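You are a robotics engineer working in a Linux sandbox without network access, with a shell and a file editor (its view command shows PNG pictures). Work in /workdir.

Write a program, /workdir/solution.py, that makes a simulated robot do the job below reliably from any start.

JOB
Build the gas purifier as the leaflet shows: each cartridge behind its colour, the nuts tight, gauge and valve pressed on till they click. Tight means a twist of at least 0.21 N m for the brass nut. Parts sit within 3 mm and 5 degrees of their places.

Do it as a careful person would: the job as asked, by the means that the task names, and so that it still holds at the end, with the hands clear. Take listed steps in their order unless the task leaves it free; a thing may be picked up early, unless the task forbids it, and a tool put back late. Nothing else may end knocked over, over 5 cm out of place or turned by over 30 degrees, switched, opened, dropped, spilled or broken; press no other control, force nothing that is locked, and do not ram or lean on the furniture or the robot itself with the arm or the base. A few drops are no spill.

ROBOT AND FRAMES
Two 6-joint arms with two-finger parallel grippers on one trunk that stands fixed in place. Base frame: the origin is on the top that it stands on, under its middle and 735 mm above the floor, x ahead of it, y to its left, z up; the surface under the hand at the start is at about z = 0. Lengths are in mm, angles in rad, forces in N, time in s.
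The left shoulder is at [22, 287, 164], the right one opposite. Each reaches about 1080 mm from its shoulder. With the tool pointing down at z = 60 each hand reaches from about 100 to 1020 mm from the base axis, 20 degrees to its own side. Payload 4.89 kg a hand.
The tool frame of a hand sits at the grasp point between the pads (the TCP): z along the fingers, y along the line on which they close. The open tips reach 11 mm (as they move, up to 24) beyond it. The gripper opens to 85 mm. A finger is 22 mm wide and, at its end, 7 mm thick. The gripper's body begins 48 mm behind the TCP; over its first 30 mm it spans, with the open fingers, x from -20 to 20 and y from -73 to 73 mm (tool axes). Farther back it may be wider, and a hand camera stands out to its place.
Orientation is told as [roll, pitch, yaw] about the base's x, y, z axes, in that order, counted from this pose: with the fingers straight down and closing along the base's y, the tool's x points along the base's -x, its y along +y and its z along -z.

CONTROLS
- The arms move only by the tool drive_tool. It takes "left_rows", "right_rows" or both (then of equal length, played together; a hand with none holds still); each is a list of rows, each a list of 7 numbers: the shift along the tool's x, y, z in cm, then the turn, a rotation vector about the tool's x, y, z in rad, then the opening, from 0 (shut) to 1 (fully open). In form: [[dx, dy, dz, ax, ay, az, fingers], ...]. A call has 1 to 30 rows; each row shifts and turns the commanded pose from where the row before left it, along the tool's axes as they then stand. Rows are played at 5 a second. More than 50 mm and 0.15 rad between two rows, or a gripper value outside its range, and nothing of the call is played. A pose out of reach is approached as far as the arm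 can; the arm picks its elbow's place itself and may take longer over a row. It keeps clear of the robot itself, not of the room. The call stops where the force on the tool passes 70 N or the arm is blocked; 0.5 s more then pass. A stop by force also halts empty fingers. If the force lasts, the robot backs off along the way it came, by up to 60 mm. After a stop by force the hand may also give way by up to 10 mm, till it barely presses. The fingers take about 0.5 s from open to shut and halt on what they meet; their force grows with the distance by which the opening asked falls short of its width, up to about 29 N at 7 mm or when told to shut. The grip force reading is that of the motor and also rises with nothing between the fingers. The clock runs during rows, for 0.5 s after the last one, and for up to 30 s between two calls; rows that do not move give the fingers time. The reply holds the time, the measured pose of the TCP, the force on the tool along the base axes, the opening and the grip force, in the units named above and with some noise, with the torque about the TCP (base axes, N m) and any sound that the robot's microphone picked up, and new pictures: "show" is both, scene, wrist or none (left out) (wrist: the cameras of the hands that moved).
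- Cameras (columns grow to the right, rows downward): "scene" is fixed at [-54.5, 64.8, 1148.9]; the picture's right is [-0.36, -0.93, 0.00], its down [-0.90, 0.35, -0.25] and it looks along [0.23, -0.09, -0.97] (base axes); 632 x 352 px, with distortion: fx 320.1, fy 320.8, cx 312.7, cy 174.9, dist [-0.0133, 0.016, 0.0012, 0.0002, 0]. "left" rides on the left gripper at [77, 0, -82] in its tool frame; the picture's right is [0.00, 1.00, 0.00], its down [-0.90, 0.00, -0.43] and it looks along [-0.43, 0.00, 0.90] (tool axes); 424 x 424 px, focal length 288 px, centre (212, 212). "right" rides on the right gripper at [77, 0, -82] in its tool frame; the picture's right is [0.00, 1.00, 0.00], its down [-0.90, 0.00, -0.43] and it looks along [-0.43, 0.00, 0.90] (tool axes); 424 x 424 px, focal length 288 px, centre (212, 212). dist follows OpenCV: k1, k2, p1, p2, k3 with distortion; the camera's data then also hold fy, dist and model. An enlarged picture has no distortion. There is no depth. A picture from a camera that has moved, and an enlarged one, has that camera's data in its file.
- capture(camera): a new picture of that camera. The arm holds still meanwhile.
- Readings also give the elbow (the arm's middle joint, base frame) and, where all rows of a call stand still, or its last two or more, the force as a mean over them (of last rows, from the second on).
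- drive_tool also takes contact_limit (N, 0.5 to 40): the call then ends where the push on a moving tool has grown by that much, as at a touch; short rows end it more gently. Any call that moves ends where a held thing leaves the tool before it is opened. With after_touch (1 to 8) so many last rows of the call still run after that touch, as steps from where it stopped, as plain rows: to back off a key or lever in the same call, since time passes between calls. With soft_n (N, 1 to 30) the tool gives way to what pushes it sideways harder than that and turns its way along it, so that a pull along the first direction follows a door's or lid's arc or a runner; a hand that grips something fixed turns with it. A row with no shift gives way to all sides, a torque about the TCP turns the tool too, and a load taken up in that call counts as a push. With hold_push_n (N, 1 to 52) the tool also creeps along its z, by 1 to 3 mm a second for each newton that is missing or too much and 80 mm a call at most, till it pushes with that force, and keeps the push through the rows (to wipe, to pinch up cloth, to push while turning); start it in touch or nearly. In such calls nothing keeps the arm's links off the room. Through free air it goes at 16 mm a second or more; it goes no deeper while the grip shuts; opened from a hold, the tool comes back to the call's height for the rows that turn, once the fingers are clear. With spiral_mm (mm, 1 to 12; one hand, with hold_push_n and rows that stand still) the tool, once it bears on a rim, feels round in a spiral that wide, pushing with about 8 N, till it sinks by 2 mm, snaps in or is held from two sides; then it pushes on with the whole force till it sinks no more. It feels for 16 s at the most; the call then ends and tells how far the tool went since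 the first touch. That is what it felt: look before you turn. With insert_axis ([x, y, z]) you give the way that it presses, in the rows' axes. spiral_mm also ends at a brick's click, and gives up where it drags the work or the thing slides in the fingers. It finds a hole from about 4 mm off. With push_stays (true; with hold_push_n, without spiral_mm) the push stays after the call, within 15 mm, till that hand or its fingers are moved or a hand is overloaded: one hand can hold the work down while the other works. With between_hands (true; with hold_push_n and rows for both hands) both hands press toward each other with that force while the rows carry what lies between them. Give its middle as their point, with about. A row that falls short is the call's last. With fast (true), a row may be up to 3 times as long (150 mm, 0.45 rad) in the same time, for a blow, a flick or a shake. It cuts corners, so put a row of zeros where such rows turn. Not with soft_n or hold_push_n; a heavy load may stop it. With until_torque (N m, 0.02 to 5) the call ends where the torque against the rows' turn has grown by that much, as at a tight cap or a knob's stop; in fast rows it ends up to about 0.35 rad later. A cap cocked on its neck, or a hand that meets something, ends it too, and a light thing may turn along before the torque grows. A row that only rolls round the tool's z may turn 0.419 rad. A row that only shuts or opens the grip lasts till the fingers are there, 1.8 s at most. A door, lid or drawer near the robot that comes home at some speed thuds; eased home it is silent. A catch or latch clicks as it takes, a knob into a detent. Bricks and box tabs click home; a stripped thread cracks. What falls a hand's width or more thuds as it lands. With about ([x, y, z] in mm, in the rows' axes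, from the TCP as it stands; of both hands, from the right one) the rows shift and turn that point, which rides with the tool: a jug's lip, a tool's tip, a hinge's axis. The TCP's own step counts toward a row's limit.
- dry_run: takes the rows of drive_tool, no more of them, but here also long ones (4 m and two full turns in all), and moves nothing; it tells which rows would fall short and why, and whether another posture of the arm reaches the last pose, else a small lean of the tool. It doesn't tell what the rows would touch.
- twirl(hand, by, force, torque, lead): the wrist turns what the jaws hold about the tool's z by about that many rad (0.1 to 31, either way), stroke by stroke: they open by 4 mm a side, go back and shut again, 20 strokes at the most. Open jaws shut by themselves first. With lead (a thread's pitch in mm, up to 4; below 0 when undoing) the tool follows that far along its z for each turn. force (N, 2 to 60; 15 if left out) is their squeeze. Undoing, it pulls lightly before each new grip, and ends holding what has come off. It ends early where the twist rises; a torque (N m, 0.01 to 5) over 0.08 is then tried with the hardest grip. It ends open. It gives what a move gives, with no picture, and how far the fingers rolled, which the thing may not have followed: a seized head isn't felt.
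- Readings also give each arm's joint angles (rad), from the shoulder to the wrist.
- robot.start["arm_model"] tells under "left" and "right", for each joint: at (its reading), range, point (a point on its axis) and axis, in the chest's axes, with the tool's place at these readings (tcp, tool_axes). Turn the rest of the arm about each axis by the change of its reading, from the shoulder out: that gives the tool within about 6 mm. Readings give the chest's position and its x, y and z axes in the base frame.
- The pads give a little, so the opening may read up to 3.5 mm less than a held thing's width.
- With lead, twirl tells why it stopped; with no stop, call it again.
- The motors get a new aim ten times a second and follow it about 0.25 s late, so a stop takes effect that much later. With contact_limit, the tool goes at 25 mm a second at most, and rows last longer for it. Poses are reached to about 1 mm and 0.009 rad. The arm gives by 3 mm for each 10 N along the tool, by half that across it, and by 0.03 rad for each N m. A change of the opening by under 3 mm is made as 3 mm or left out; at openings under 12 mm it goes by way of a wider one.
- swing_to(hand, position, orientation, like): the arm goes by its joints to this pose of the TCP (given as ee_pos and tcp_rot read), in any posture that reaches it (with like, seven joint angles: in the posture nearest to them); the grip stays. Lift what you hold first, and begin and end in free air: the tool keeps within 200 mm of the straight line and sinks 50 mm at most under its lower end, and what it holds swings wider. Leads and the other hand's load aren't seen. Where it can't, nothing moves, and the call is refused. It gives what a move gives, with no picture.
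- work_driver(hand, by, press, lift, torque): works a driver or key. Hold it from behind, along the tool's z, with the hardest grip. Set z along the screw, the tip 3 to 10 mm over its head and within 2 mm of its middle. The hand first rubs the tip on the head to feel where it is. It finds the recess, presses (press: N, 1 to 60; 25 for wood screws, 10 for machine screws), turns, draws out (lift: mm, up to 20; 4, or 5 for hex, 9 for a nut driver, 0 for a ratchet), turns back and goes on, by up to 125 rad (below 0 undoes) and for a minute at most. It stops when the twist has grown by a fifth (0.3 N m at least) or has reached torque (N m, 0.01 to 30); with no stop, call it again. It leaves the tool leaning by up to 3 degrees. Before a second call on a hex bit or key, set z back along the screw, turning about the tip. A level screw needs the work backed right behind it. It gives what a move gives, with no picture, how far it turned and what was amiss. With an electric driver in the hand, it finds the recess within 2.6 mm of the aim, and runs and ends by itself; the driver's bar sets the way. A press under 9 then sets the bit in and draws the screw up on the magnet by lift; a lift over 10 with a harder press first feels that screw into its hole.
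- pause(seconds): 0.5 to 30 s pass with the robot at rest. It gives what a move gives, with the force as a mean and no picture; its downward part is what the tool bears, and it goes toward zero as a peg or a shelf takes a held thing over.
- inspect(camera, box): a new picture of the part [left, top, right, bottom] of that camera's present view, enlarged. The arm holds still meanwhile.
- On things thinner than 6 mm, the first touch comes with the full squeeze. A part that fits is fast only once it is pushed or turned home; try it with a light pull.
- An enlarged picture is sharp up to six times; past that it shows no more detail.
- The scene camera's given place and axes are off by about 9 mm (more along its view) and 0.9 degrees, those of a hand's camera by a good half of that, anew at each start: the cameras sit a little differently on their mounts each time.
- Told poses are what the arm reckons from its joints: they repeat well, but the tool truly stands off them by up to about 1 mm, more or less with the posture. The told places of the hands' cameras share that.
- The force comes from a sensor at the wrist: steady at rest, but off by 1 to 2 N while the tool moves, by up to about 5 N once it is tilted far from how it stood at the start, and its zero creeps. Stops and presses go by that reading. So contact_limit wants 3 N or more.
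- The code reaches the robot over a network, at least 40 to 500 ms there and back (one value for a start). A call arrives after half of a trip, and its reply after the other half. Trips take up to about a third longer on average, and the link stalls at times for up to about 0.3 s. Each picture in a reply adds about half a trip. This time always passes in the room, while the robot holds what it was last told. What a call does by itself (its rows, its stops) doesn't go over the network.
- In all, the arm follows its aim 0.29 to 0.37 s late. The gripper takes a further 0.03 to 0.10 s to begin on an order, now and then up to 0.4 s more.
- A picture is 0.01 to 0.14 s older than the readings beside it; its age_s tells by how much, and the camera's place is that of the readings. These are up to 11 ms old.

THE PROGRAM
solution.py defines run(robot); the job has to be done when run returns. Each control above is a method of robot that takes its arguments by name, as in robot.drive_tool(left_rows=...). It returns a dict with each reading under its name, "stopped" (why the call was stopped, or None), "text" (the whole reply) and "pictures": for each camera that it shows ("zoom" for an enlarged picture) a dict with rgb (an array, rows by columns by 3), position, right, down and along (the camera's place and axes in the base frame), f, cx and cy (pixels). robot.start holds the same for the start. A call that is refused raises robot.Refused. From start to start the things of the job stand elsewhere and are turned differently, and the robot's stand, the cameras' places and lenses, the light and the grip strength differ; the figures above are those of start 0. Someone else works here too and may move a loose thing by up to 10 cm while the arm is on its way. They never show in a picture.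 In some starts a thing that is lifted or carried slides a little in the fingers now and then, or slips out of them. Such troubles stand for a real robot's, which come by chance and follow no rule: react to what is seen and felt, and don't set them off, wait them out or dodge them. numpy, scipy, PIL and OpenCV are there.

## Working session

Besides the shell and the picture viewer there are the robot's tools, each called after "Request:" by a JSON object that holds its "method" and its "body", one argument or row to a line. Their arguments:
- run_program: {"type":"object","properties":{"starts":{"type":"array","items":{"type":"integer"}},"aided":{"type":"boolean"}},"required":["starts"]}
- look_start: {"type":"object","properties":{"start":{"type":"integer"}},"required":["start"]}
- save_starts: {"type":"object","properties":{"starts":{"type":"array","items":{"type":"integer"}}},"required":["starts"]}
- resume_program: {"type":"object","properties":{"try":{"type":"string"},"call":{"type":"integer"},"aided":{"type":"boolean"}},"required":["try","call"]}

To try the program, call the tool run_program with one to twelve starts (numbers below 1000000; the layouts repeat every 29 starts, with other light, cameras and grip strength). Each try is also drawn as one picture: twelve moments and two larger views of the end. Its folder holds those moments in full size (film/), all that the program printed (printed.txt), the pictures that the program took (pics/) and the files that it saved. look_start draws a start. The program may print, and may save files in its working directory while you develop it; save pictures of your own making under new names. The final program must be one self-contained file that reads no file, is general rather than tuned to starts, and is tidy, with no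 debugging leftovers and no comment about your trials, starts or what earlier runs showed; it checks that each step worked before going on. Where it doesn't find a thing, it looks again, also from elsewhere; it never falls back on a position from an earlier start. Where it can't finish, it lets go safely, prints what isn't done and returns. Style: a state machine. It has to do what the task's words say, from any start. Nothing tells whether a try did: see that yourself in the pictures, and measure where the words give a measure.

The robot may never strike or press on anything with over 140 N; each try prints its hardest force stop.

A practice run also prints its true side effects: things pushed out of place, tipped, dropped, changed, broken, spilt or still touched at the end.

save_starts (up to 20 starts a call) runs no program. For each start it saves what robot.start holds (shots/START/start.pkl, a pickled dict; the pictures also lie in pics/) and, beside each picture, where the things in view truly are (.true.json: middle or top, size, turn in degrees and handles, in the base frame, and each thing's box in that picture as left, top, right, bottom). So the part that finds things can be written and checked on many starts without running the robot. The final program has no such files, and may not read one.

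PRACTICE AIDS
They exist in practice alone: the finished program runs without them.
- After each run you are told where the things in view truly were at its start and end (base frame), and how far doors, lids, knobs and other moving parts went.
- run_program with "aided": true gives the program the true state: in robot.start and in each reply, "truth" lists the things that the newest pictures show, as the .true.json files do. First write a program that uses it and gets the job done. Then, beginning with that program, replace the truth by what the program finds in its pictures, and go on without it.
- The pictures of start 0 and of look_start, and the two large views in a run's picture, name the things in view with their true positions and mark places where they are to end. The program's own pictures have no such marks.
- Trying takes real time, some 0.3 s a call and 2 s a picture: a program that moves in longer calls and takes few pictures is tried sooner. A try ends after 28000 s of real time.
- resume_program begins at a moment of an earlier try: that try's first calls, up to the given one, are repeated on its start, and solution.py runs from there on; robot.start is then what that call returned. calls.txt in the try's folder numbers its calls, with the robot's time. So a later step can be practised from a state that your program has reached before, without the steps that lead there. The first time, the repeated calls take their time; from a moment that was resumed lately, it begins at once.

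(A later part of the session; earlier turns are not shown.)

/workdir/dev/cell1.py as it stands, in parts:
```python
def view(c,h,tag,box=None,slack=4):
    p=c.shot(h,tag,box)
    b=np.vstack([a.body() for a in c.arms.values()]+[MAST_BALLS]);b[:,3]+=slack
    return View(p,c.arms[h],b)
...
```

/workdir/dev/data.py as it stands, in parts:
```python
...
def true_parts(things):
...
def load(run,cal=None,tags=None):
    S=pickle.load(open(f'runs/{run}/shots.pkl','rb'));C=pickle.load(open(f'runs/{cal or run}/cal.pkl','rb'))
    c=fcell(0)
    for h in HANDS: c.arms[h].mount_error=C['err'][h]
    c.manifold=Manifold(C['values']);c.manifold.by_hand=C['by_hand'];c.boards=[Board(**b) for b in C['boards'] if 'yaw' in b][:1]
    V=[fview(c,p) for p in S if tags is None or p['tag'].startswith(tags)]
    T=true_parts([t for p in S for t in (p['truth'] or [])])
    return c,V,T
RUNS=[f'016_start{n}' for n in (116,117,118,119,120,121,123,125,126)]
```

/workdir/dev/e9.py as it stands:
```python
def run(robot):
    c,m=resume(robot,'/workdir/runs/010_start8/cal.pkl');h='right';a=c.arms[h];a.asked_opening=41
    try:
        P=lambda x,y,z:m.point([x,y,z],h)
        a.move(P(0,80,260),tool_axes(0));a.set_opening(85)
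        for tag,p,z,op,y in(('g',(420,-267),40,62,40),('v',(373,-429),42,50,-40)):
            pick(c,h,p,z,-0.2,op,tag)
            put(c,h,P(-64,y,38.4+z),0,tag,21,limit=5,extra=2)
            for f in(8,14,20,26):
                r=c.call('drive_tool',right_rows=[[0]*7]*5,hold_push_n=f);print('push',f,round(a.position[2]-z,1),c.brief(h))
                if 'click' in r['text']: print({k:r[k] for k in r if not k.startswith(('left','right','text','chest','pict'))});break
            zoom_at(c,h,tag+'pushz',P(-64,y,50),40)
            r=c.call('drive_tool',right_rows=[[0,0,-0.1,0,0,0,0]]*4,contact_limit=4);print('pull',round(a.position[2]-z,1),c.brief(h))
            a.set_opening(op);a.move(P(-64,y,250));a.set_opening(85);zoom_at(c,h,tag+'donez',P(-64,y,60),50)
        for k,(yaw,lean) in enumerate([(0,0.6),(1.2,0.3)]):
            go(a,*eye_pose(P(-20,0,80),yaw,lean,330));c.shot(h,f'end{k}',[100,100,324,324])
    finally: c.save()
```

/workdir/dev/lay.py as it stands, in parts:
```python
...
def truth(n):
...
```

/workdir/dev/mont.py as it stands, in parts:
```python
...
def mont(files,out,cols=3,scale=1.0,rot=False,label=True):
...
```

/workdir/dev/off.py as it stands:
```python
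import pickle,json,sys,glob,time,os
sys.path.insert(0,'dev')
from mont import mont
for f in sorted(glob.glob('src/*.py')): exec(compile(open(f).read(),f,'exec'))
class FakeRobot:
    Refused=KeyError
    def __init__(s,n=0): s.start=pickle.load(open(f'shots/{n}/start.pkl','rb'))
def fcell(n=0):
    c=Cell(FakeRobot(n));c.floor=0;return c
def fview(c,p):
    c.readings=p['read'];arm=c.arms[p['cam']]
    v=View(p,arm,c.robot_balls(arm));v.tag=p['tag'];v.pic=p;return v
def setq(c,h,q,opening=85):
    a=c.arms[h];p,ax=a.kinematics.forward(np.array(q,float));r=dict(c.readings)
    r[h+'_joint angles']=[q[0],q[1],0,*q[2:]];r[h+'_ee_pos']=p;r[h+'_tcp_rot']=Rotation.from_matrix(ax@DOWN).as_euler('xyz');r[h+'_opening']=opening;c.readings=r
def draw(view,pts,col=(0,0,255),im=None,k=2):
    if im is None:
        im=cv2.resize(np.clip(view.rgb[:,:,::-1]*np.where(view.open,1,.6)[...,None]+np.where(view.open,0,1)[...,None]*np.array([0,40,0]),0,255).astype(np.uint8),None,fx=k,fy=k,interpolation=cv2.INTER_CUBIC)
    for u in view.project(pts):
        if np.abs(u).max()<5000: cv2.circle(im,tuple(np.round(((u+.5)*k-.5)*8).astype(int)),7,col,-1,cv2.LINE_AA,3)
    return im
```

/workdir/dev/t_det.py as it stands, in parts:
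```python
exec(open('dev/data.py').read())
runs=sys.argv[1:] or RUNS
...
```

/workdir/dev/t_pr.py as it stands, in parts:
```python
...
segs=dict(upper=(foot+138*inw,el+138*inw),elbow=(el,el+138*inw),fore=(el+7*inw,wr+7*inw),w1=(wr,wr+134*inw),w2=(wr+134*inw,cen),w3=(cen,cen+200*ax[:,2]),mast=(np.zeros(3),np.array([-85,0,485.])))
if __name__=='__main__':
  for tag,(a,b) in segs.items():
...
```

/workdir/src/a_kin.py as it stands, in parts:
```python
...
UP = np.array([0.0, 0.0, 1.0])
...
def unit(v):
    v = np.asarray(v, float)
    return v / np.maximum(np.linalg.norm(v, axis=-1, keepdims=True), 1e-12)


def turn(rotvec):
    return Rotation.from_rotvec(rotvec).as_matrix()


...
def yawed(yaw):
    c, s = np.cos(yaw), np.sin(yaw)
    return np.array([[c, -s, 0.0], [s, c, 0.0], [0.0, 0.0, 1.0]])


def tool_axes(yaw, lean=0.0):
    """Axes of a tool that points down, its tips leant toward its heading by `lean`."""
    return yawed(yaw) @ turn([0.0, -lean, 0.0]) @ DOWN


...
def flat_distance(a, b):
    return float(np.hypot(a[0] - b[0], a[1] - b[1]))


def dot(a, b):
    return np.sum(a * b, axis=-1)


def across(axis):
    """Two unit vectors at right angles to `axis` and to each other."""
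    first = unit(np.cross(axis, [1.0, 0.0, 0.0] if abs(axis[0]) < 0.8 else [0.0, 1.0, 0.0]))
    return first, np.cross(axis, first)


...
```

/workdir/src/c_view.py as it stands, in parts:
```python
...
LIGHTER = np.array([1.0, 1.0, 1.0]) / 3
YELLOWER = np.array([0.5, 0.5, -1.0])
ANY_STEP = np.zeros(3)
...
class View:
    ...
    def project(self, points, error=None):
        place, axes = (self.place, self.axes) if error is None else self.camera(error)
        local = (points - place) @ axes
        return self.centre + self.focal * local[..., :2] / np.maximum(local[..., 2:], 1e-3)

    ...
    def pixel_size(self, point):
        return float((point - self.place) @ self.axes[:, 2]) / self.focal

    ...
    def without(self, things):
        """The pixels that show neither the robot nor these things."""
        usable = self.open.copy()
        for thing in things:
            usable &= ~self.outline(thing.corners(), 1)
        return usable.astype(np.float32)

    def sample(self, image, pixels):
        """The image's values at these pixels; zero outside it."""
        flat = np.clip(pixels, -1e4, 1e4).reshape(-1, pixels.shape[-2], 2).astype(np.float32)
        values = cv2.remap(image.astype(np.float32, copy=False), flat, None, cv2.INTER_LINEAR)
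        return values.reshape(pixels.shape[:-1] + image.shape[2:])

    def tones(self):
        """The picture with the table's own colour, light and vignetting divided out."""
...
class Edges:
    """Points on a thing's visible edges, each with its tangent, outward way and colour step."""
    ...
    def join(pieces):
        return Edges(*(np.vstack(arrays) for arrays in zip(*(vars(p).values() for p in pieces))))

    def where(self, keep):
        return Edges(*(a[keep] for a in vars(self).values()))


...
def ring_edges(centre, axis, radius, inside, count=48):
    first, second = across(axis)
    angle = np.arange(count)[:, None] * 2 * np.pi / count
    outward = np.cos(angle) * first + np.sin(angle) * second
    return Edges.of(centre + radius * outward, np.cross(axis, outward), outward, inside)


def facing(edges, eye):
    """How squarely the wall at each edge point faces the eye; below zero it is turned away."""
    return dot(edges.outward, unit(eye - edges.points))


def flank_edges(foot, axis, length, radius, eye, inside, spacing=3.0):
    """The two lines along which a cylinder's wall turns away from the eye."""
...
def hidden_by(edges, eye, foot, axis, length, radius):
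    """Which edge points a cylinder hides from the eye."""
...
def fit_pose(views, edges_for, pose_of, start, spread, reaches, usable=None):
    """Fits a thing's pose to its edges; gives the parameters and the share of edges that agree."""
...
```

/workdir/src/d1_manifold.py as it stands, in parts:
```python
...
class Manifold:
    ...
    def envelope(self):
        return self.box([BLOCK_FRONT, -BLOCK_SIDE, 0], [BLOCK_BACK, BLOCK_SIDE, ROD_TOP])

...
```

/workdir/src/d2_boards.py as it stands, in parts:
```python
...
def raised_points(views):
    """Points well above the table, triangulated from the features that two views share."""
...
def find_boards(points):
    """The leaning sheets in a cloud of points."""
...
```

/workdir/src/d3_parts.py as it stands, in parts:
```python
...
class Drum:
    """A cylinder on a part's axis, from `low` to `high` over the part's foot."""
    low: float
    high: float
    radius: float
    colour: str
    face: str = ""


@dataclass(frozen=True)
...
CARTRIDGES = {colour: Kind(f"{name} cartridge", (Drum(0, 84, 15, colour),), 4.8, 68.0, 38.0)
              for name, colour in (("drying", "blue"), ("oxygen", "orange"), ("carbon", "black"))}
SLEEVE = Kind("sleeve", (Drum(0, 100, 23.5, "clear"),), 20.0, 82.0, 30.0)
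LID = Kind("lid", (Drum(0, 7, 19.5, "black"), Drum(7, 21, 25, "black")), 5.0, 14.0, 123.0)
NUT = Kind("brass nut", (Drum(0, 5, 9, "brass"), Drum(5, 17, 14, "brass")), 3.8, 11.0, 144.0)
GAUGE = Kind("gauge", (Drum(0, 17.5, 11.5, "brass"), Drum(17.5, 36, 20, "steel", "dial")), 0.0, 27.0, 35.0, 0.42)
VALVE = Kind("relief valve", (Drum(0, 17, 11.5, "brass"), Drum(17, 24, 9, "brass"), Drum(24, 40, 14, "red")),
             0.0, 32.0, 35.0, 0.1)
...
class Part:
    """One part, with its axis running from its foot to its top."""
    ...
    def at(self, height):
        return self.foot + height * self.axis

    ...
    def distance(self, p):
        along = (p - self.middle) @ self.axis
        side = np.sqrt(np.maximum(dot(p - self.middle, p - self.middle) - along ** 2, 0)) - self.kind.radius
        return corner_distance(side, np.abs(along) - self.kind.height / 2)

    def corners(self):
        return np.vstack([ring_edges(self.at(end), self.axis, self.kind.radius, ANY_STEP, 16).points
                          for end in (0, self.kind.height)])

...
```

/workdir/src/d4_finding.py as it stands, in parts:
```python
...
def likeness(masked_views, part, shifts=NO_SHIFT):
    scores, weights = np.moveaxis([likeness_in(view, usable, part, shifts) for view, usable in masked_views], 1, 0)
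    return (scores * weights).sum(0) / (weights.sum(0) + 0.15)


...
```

View /workdir/v/a.png

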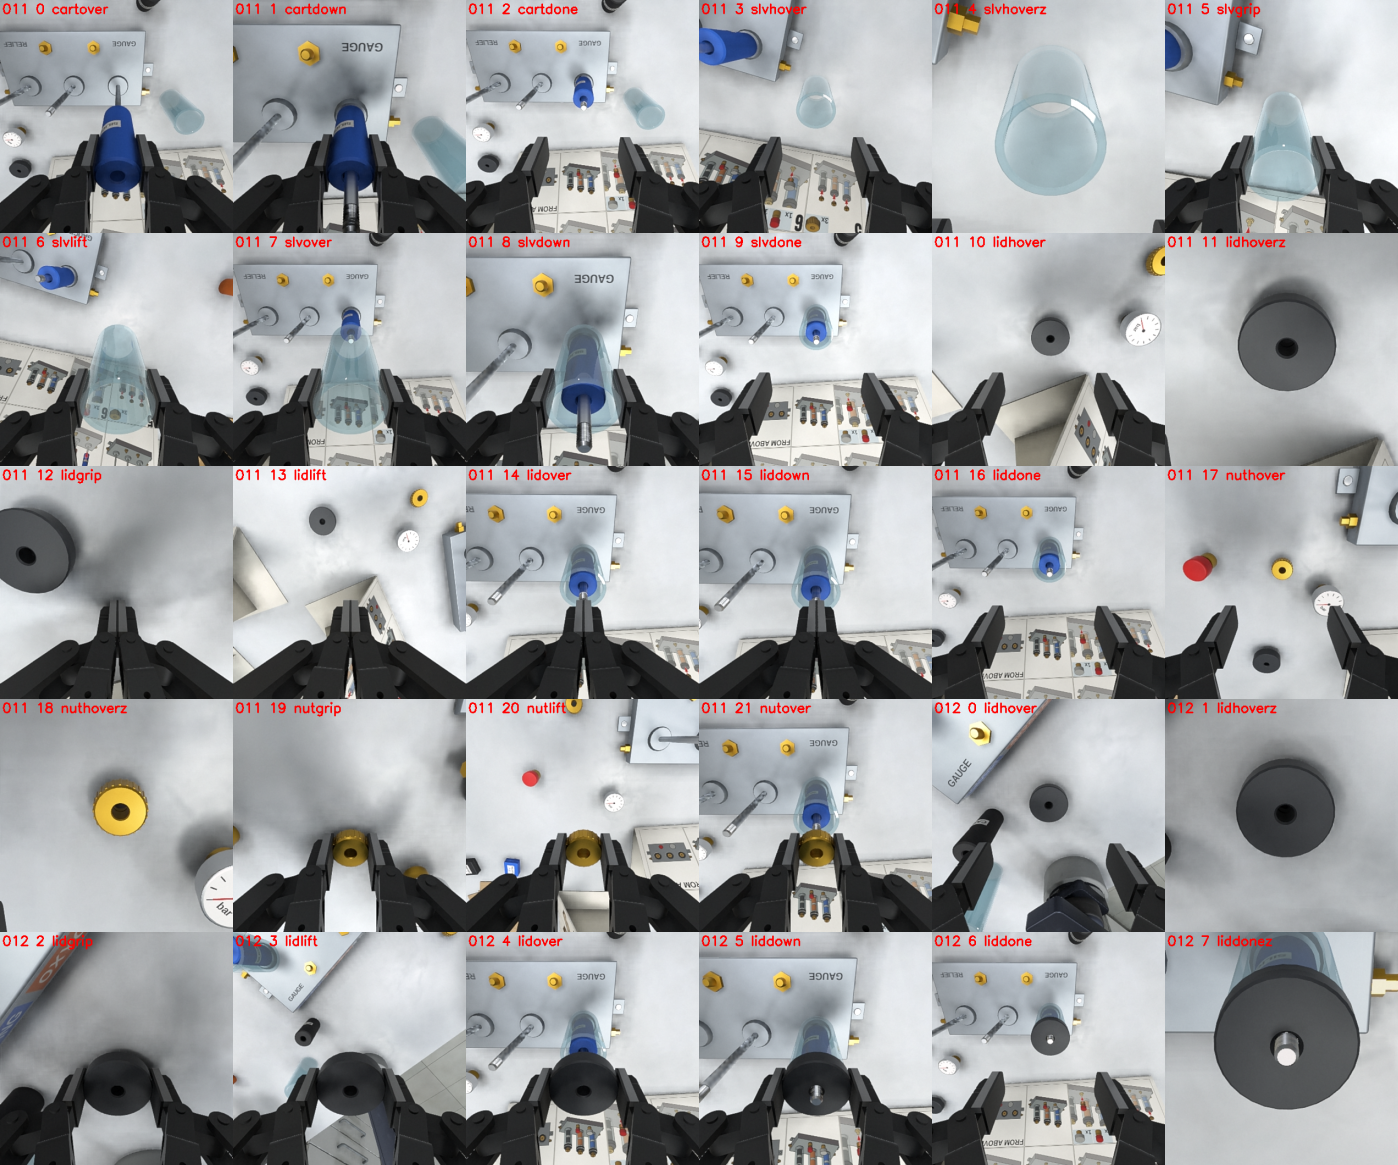

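```bash
cd /workdir && python3 - <<'E'
s=open('src/d3_parts.py').read()
s=s.replace('''    colour: str
    face: str = ""
''','''    colour: str
    bevel: float = 1.0
    face: str = ""
''')
s=s.replace('Drum(0, 100, 23.5, "clear")','Drum(0, 100, 23.5, "clear", 0.2)').replace('Drum(5, 17, 14, "brass")','Drum(5, 17, 14, "brass", 1.5)').replace('Drum(0, 7, 19.5, "black")','Drum(0, 7, 19.5, "black", 2.5)').replace('"steel", "dial")','"steel", 1.0, "dial")')
s+='''

COLOUR_STEPS = {"brass": YELLOWER, "blue": -YELLOWER, "orange": np.array([1.0, -0.2, -0.8]),
                "red": np.array([1.0, -0.5, -0.5]), "black": -LIGHTER, "clear": np.array([-1.5, 0.6, 0.6]),
                "steel": ANY_STEP}


def rim_edges(drum, end, way, eye, inside):
    """The outline of one bevelled end of a drum, and where on it the wall faces the eye."""
    ring = ring_edges(end * UP, UP, drum.radius, inside, int(16 + 2.5 * drum.radius))
    normals = np.cross(ring.tangents, eye - ring.points)
    on_face = np.abs(normals[:, 2:]) > np.abs(dot(normals, ring.outward))[:, None]
    ring.points = ring.points - drum.bevel * np.where(on_face, ring.outward, way * UP)
    ring.outward = unit(ring.outward + way * UP)
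    return ring, dot(ring.points * [1, 1, 0], unit(eye - ring.points)) / drum.radius


def part_edges(kind, eye):
    """The edges of a part that show from the eye, in the part's own frame."""
    pieces = []
    for drum in kind.drums:
        inside = COLOUR_STEPS[drum.colour]
        own = [flank_edges((drum.low + drum.bevel) * UP, UP, drum.high - drum.low - 2 * drum.bevel, drum.radius,
                           eye, inside, 2.0)]
        for end, way in ((drum.low, -1), (drum.high, 1)):
            ring, faces_eye = rim_edges(drum, end, way, eye, inside)
            own.append(ring.where(faces_eye < 0 if (eye[2] - end) * way > 0 else faces_eye > 0))
        own = Edges.join(own)
        for other in kind.drums:
            if other is not drum:
                own = own.where(~hidden_by(own, eye, (other.low - 1.5) * UP, UP, other.high - other.low + 3,
                                           other.radius + 0.5))
        pieces.append(own)
    end = kind.height if eye[2] > kind.height else 0.0
    if kind is SLEEVE:
        rim = ring_edges(end * UP, UP, kind.radius, ANY_STEP, 60)
        pieces += [rim.where(facing(rim, eye) > 0), ring_edges(end * UP, UP, kind.bore, ANY_STEP, 60)]
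    elif kind.bore and abs(unit(eye - end * UP)[2]) > 0.4:
        pieces.append(ring_edges(end * UP, UP, kind.bore, -LIGHTER, 20))
    return Edges.join(pieces)
'''
open('src/d3_parts.py','w').write(s)
s=open('src/d4_finding.py').read()
s+='''

# ---------------------------------------------------------------- measuring parts

GOOD_EDGES = 0.35


def frame_of(axis):
    return np.column_stack([*across(axis), axis])


def in_front_of(view, part, things):
    """Those of the things that hide some of the part."""
    lines = part.corners()[::2, None] + np.linspace(0.02, 1, 40)[:, None] ** 2 * (view.place - part.corners()[::2, None])
    return [thing for thing in things if thing.distance(lines).min() < 0]


def fit_part(view, usable, kind, pose_of, spread, reaches):
    """The part whose edges fit best as `pose_of` varies from zero, and the share that agree."""
    def frame(values):
        foot, axis = pose_of(values)
        return foot, turn(np.cross(first_axis, axis) / max(np.sinc(np.arccos(min(first_axis @ axis, 1)) / np.pi), 1e-6)) @ first_frame

    first_axis = pose_of(np.zeros(len(spread)))[1]
    first_frame = frame_of(first_axis)
    values, share = fit_pose([view], lambda eye: part_edges(kind, eye), frame, np.zeros(len(spread)),
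                             np.array(spread), reaches, usable)
    return Part(kind, *pose_of(values)), share


def measure_resting(view, part, others, within):
    """The part as a close view shows it within that distance of where it was, or None."""
    steps = np.arange(-within, within + 1, 2.0)
    shifts = np.array([[x, y, 0.0] for x in steps for y in steps])
    usable = view.without(in_front_of(view, part, others))
    scores = likeness([(view, usable)], part, shifts) - 0.002 * np.linalg.norm(shifts, axis=1)
    middle = part.middle + shifts[scores.argmax()]

    def pose_of(values):
        axis = yawed(values[2]) @ part.axis
        return middle + [*values[:2], 0.0] - axis * part.kind.height / 2, axis

    reach = float(np.clip(4.0 / view.pixel_size(middle), 3, 12))
    found, share = fit_part(view, usable, part.kind, pose_of, [5.0, 5.0, 0.3], (reach, reach / 2, 2.5, 2))
    found.share, found.score = share, scores.max()
    return found


def measure_held(view, part):
    """The held part as the view shows it, which may have slid or swung between the pads, or None."""
    pivot = part.at(part.kind.grip)

    def pose_of(values):
        axis = turn(view.tool_axes @ [values[3], values[4], 0.0]) @ part.axis
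        return pivot + view.tool_axes @ values[:3] - part.kind.grip * axis, axis

    found, share = fit_part(view, None, part.kind, pose_of, [3.0, 0.3, 3.0, 0.004, 0.1], (12, 8, 5, 3, 2))
    found.share = share
    return found
'''
open('src/d4_finding.py','w').write(s)
E
cat > dev/t_fit.py <<'E'
exec(open('dev/data.py').read())
def overlay(v,p,k=2,im=None,col=(0,0,255)):
    F=frame_of(p.axis);e=part_edges(p.kind,(v.place-p.foot)@F);return draw(v,p.foot+e.points@F.T,col,im,k)
def crop(v,p,im,k=2,size=300):
    u=v.project(p.corners());c=(u.min(0)+u.max(0))/2*k;h=np.ptp(u,axis=0).max()/2*k+14
    M=np.array([[size/2/h,0,size/2-c[0]*size/2/h],[0,size/2/h,size/2-c[1]*size/2/h]]);return cv2.warpAffine(im,M,(size,size),flags=cv2.INTER_AREA)
if __name__=='__main__':
    KK={'cart':(CARTRIDGES['blue'],72),'slv':(SLEEVE,88),'lid':(LID,25),'nut':(NUT,27),'g':(GAUGE,40),'v':(VALVE,42)}
    ims=[];rng=np.random.default_rng(0)
    for r in ('010','011','012','015'):
        c,V,T=load(r+'_start8','010_start8')
        for v in V:
            tag=('cart' if r=='010' else '')+v.tag
            key=[k for k in KK if tag.startswith(k)]
            if not key or (r=='011' and key[0]=='lid' and 'hover' not in tag): continue
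            kind,h=KK[key[0]];rest=tag[len(key[0]):]
            if rest=='hover':
                q=min((q for q in true_parts(v.pic['truth']) if q.kind is kind),key=lambda q:flat_distance(q.foot,v.tool_place))
                p=Part(kind,q.foot+[*rng.normal(0,4,2),0],UP);t=time.time();f=measure_resting(v,p,[],14)
                print(r,tag,(f.foot-q.foot).round(2),round(f.share,2),round(f.score,2),round(time.time()-t,2))
            elif rest in('grip','lift','over'):
                p=Part(kind,v.tool_place+h*v.tool_axes[:,2],-v.tool_axes[:,2]);res=[]
                for k in range(4):
                    q=Part(kind,p.foot+v.tool_axes@(rng.normal(0,2,3)*[1,0,1]*(k>0)),turn(v.tool_axes[:,1]*rng.normal(0,.03)*(k>0))@p.axis)
                    g=measure_held(v,q);res.append([*((g.foot-p.foot)@v.tool_axes),*(g.axis@v.tool_axes)[:2]*57.3,g.share])
                    if k==0:f=g
                print(r,tag,np.round(res[0],2),'spread',np.ptp(res,axis=0).round(1))
            else: continue
            im=crop(v,f,overlay(v,f,3),3,260);cv2.putText(im,tag,(4,14),0,.5,(0,255,255),1);ims.append(im)
    mont(ims,'v/a.png',6,1)
E
python3 dev/t_fit.py
```

```text
010 carthover [0.82 0.11 0.  ] 0.9 0.71 0.05
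010 cartgrip [-1.82  0.18  0.21  0.59 -0.12  0.91] spread [0.1 0.  0.3 0.1 0.  0. ]
010 cartlift [-2.18  0.11  0.52  0.58 -0.07  0.9 ] spread [0.  0.  0.1 0.  0.  0. ]
010 cartover [-1.93  0.11  0.37  0.63 -0.04  0.86] spread [0.2 0.  0.6 0.3 0.  0.1]
011 cartover [-1.96  0.09  0.47  0.57 -0.02  0.84] spread [0.2 0.  0.7 0.3 0.  0. ]
011 slvhover [ 0.1  -0.35  0.  ] 0.68 0.71 0.03
011 slvgrip [ 1.61 -0.06 -1.45 -0.37  0.11  0.56] spread [2.3 0.1 5.1 3.3 0.1 0.3]
011 slvlift [ 0.66  0.01 -1.06 -0.04  0.09  0.57] spread [1.1 0.2 5.  5.3 0.1 0.2]
011 slvover [ 0.77  0.1  -1.14 -0.01 -0.01  0.56] spread [0.2 0.3 2.3 2.7 0.1 0.1]
011 lidhover [-0.56 -0.17  0.  ] 1.0 0.81 0.03
011 nuthover [ 1.02 -0.3   0.  ] 0.65 0.82 0.03
011 nutgrip [-1.27  0.1  -1.05  4.09 -0.    0.8 ] spread [0.3 0.  0.3 0.5 0.  0. ]
011 nutlift [-1.8   0.08 -0.32  2.79 -0.    0.66] spread [1.6 0.  1.4 3.2 0.  0.1]
011 nutover [-1.6   0.13 -0.72  3.68  0.    0.7 ] spread [2.2 0.  2.3 0.8 0.  0.3]Traceback (most recent call last):
  File "/workdir/dev/t_fit.py", line 18, in <module>
    q=min((q for q in true_parts(v.pic['truth']) if q.kind is kind),key=lambda q:flat_distance(q.foot,v.tool_place))
                      ~~~~~~~~~~^^^^^^^^^^^^^^^^
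  File "<string>", line 5, in true_parts
TypeError: 'NoneType' object is not iterable
```

View /workdir/v/a.png

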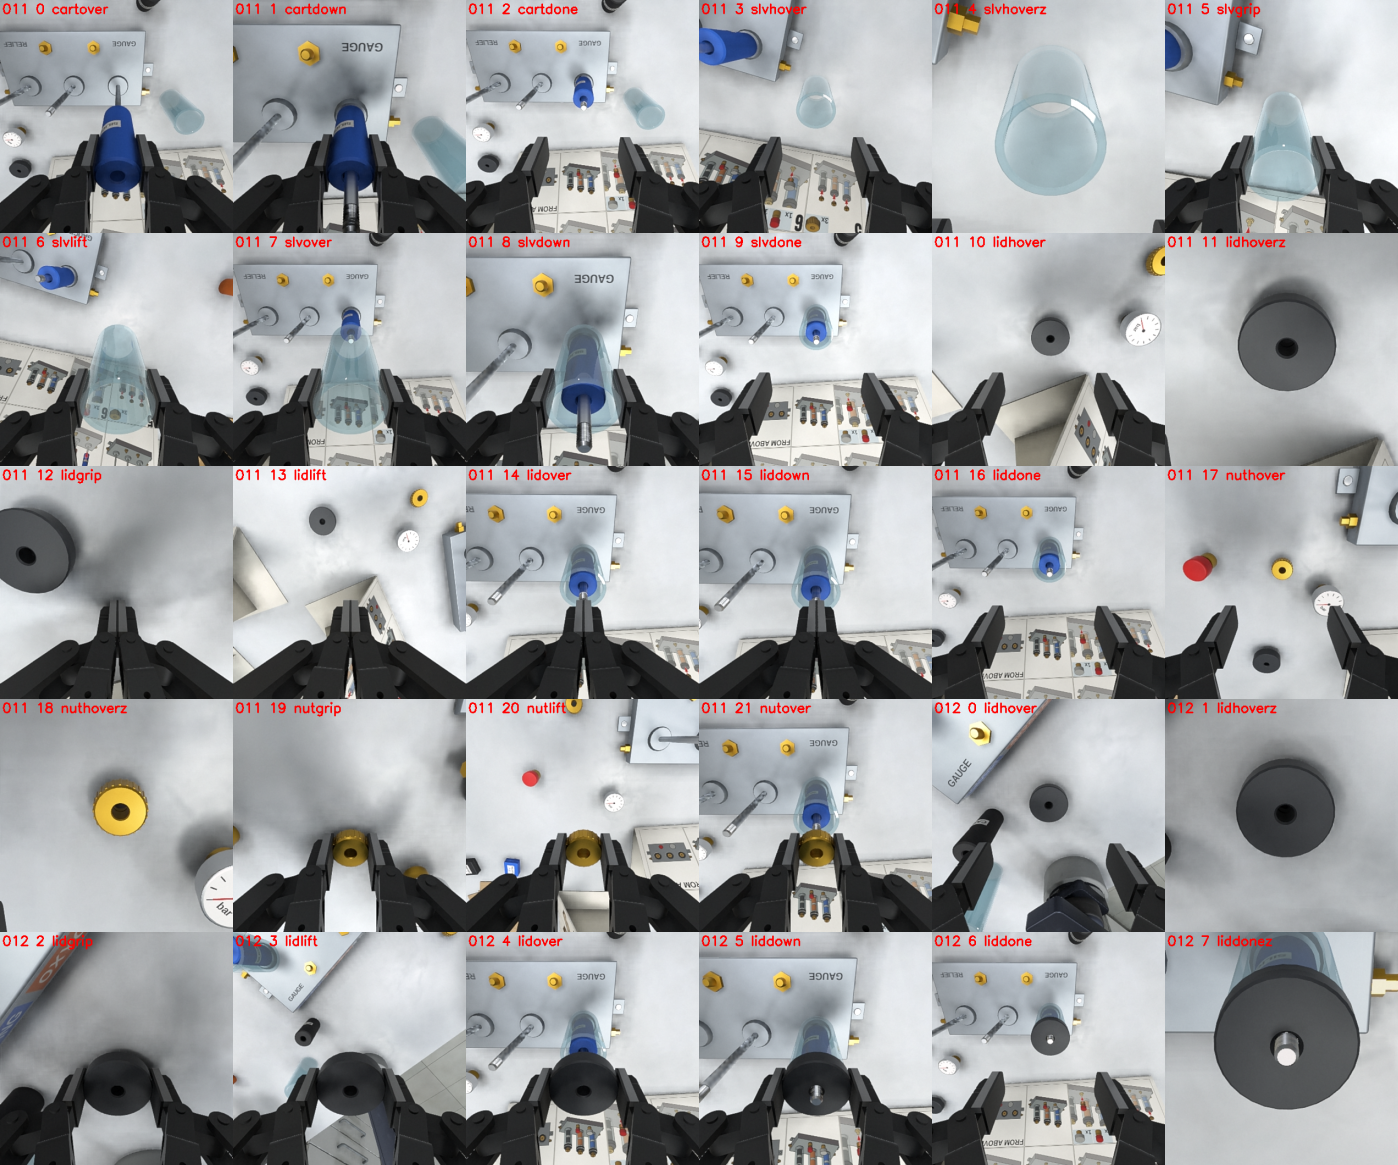

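```bash
cd /workdir && sed -i "s/for q in true_parts(v.pic\['truth'\]) if/for q in T0 if/; s/^    ims=\[\];rng/    T0=load('010_start8')[2];ims=[];rng/" dev/t_fit.py && python3 dev/t_fit.py | tail -n 18
```

```text
011 nutlift [-1.8   0.08 -0.32  2.79 -0.    0.66] spread [1.6 0.  1.4 3.2 0.  0.1]
011 nutover [-1.6   0.13 -0.72  3.68  0.    0.7 ] spread [2.2 0.  2.3 0.8 0.  0.3]
012 lidhover [-0.33 -0.35  0.  ] 1.0 0.83 0.03
012 lidgrip [-0.64  0.12 -0.73  0.72 -0.03  0.71] spread [0.3 0.  0.2 0.3 0.  0. ]
012 lidlift [ 0.  0.  0. -0.  0.  0.] spread [3.9 0.1 3.5 1.1 0.  1. ]
012 lidover [-0.83  0.14 -0.54  0.76 -0.01  0.78] spread [0.  0.  0.  0.1 0.  0. ]
012 nuthover [ 0.71 -0.05  0.  ] 0.52 0.82 0.03
012 nutgrip [-1.47  0.11 -1.51  4.47 -0.    0.72] spread [0.5 0.  0.5 0.6 0.  0. ]
012 nutlift [-2.9   0.08 -0.08  5.33 -0.01  0.69] spread [2.7 0.  2.3 5.8 0.  0.1]
012 nutover [-0.48  0.11 -2.48  2.95 -0.    0.76] spread [0.4 0.  0.4 1.  0.  0. ]
015 ghover [-0.64 -0.02  0.  ] 0.5 0.67 0.05
015 ggrip [-0.03  0.01  0.06 -1.89  0.01  0.82] spread [1.3 0.  0.9 1.7 0.  0. ]
015 glift [ 0.53 -0.01 -0.32 -2.87  0.01  0.8 ] spread [0.9 0.  0.6 1.2 0.  0. ]
015 gover [-0.19  0.06  0.14 -1.69 -0.01  0.88] spread [0.8 0.  0.5 1.1 0.  0. ]
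015 vhover [ 0.36 -0.01  0.  ] 0.89 0.76 0.05
015 vgrip [-0.22  0.08 -1.25  1.25 -0.01  0.96] spread [0. 0. 0. 0. 0. 0.]
015 vlift [-0.35  0.03 -1.27  1.41 -0.    0.91] spread [0.1 0.  0.2 0.1 0.  0. ]
015 vover [-0.9   0.11 -1.24  2.34 -0.01  0.74] spread [0.2 0.  0.1 0.3 0.  0. ]
```

View /workdir/v/a.png

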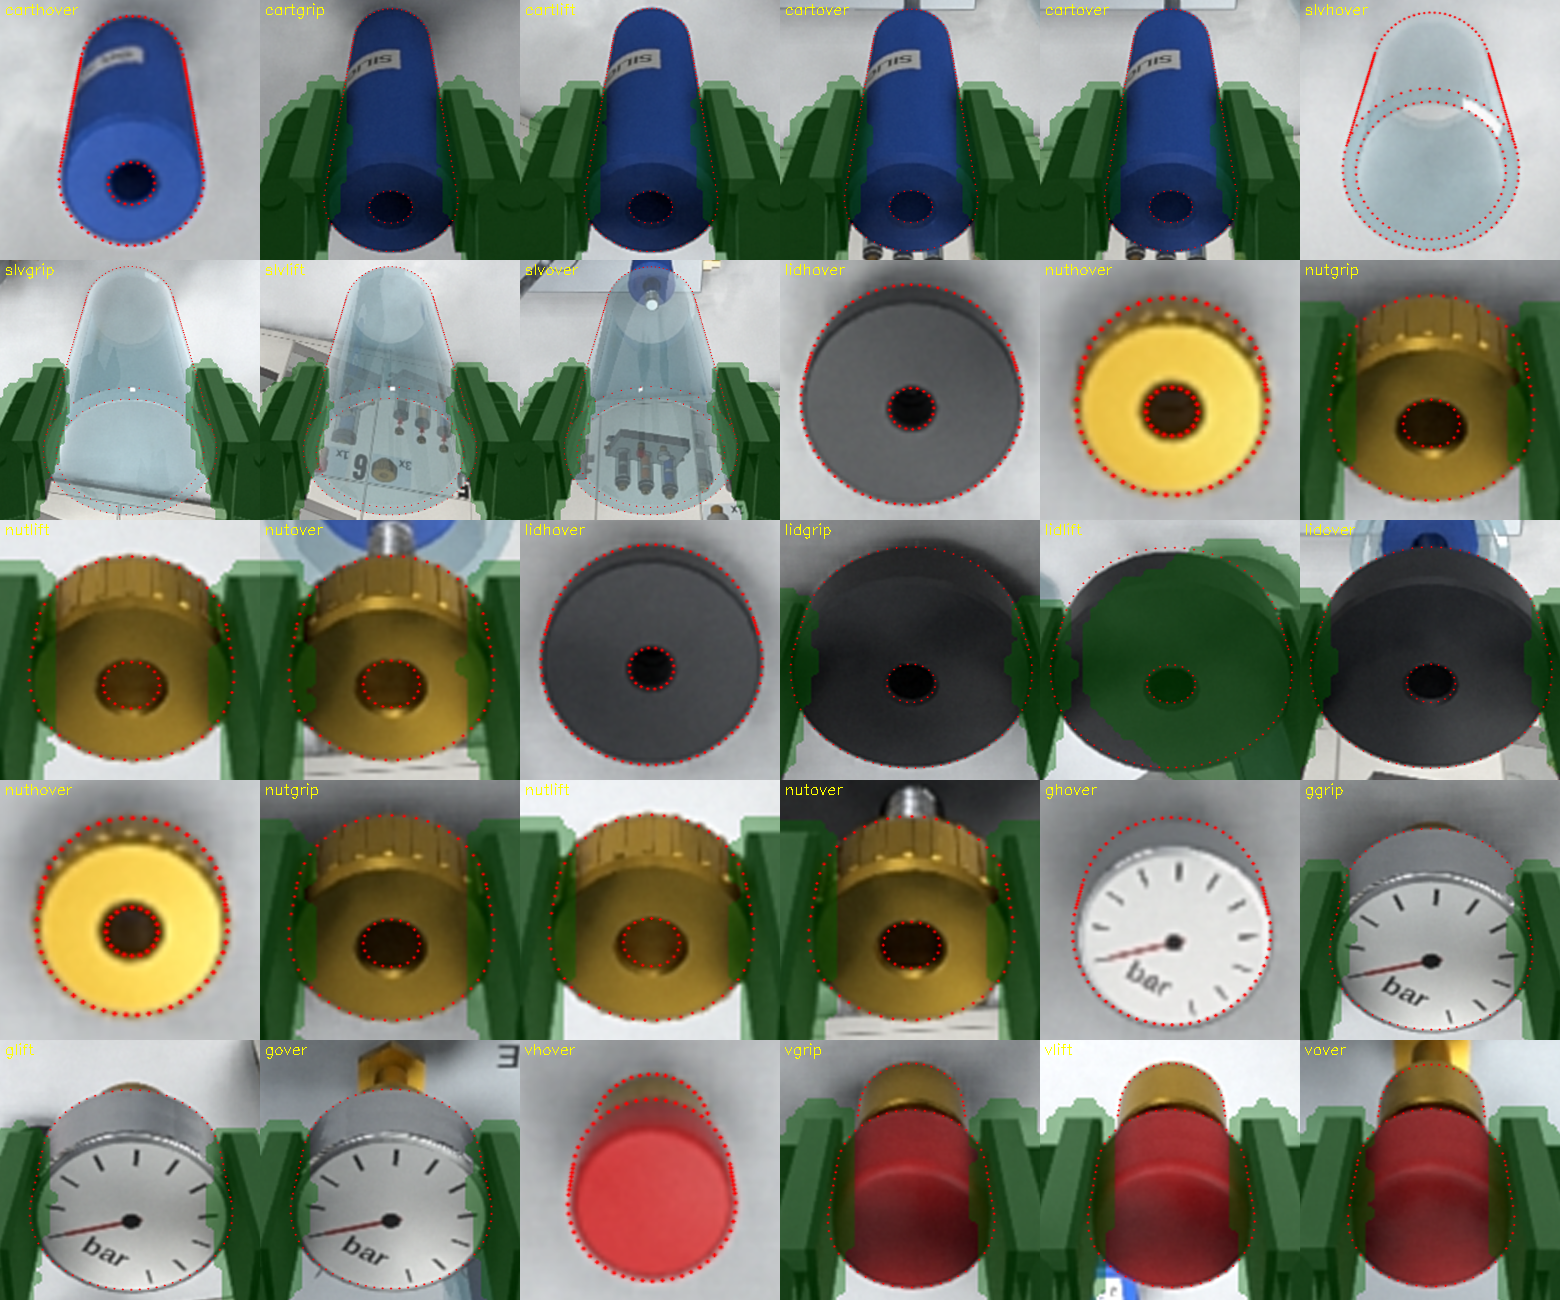

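```bash
cd /workdir && cat > dev/t_brd.py <<'E'
exec(open('dev/data.py').read())
ims=[]
for r in RUNS:
    c,V,T=load(r);O=[v for v in V if v.tag.startswith('ov')];t=time.time()
    P=raised_points(O);P=P[c.manifold.envelope().distance(P)>20]
    B=find_boards(P);print(r,len(P),round(time.time()-t,1),[(b.place.round().tolist()[:2],round(float(b.yaw),2),round(b.half_width),int(((b.distance(P)<12)&(P[:,2]>130)).sum())) for b in B])
    im=np.full((400,380,3),255,np.uint8);f=lambda p:(int(190-p[1]/4),int(340-p[0]/4))
    for p in P[np.argsort(P[:,2])]: cv2.circle(im,f(p),1,(200,200,200) if p[2]<50 else (0,200,0) if p[2]<130 else (0,0,255),-1)
    for b in B: cv2.polylines(im,[np.array([f(p) for p in b.corners()[[0,1,5,4]]])],True,(255,0,0))
    ims.append(im)
mont(ims,'v/a.png',3,1)
E
python3 dev/t_brd.py
```

```text
016_start116 1472 2.3 [([502.0, -103.0], 0.01, 214, 439), ([303.0, 118.0], 4.85, 232, 11)]
016_start117 1633 2.0 [([487.0, 2.0], 0.03, 214, 357)]
016_start118 1785 2.6 [([473.0, -135.0], 6.27, 214, 408), ([370.0, 102.0], 3.45, 214, 12)]
016_start119 2047 3.3 [([475.0, -140.0], 0.13, 214, 471), ([342.0, -288.0], 1.27, 265, 153)]
016_start120 1588 2.2 [([472.0, -174.0], 6.22, 214, 396)]
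016_start121 1269 1.8 [([513.0, -18.0], -0.01, 214, 305)]
016_start123 2100 2.8 [([486.0, -84.0], 0.02, 214, 512)]
016_start125 1905 2.5 [([484.0, -74.0], 6.12, 214, 451)]
016_start126 1949 2.2 [([455.0, 54.0], 6.1, 214, 403)]
```

View /workdir/v/a.png

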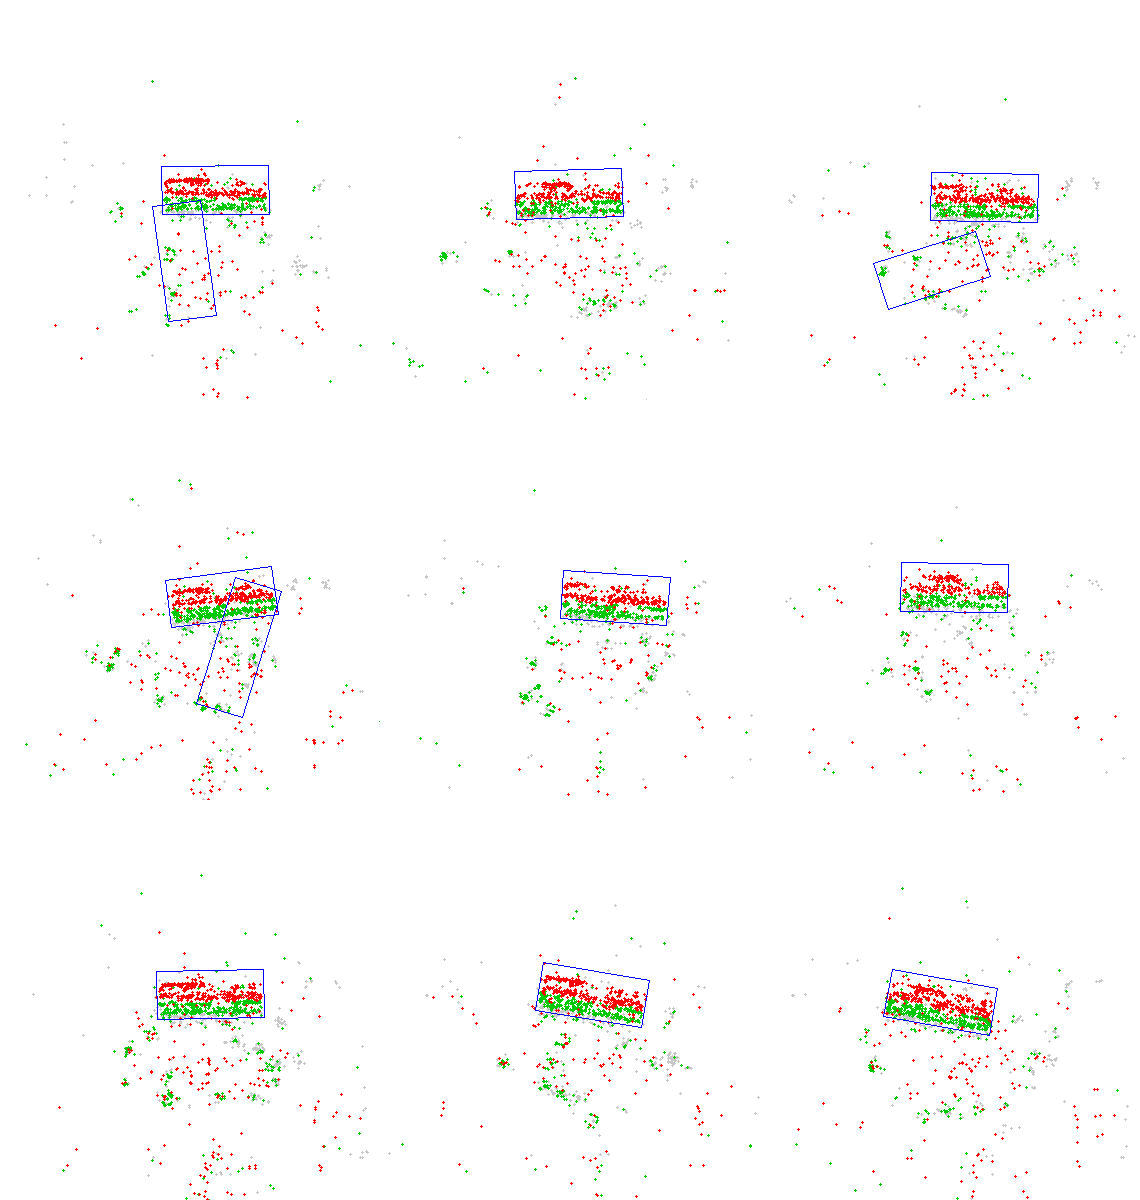

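```bash
cd /workdir && python3 - <<'E'
import sys;sys.path.insert(0,'dev')
from lay import truth
from collections import defaultdict
D=defaultdict(set)
for n in range(29):
    for t in truth(n):
        if not any(k in t['name'] for k in('cartridge','column','brass nut','gauge','relief','purifier')):
            D[t['name']].add((n==23,)+tuple(int(x) for x in t.get('centre') or t.get('top')))
for k,v in D.items(): print(k,sorted(v)[:6],len(v))
E
cat > /tmp/t.py <<'E'
exec(open('dev/data.py').read())
ims=[]
for r in RUNS[:6]:
    c,V,T=load(r,tags='ov')
    P=np.concatenate([TABLE_GRID,np.zeros(TABLE_GRID.shape[:2]+(1,))],-1)
    best=np.zeros(P.shape[:2]);im=np.zeros(P.shape)
    for v in V:
        u=v.project(P);w=v.sample(v.open,u)*-unit(P-v.place)[...,2];m=w>best;best[m]=w[m];im[m]=v.sample(v.tones(),u)[m]
    im=np.ascontiguousarray(np.clip(im[::-1,::-1,::-1]*200,0,255).astype(np.uint8));im=cv2.resize(im,None,fx=1.4,fy=1.4)
    for x in range(0,1001,200): cv2.putText(im,str(x),(0,int((1056-x)/4*1.4)),0,.35,(0,0,255));cv2.line(im,(25,int((1056-x)/4*1.4)),(540,int((1056-x)/4*1.4)),(0,0,255))
    ims.append(im)
mont(ims,'v/a.png',3,1)
E
python3 /tmp/t.py
```

```text
pellet case [(False, 620, -520, 9), (False, 620, -470, 9), (False, 620, -420, 9), (False, 620, -370, 9), (False, 620, -270, 9)] 5
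strontium ball [(False, 580, 625, 27), (False, 580, 675, 27), (False, 580, 725, 27), (False, 652, 625, 27), (False, 652, 675, 27), (False, 652, 725, 27)] 6
brown sample box lid flap [(False, 704, -570, 2)] 1
brown sample box right lid wing [(False, 792, -475, 2), (False, 792, -425, 2)] 2
model leaflet [(False, 930, 391, 133)] 1
wafer case [(False, 620, -640, 9), (False, 620, -590, 9)] 2
box leaflet [(False, 930, -261, 133)] 1
```

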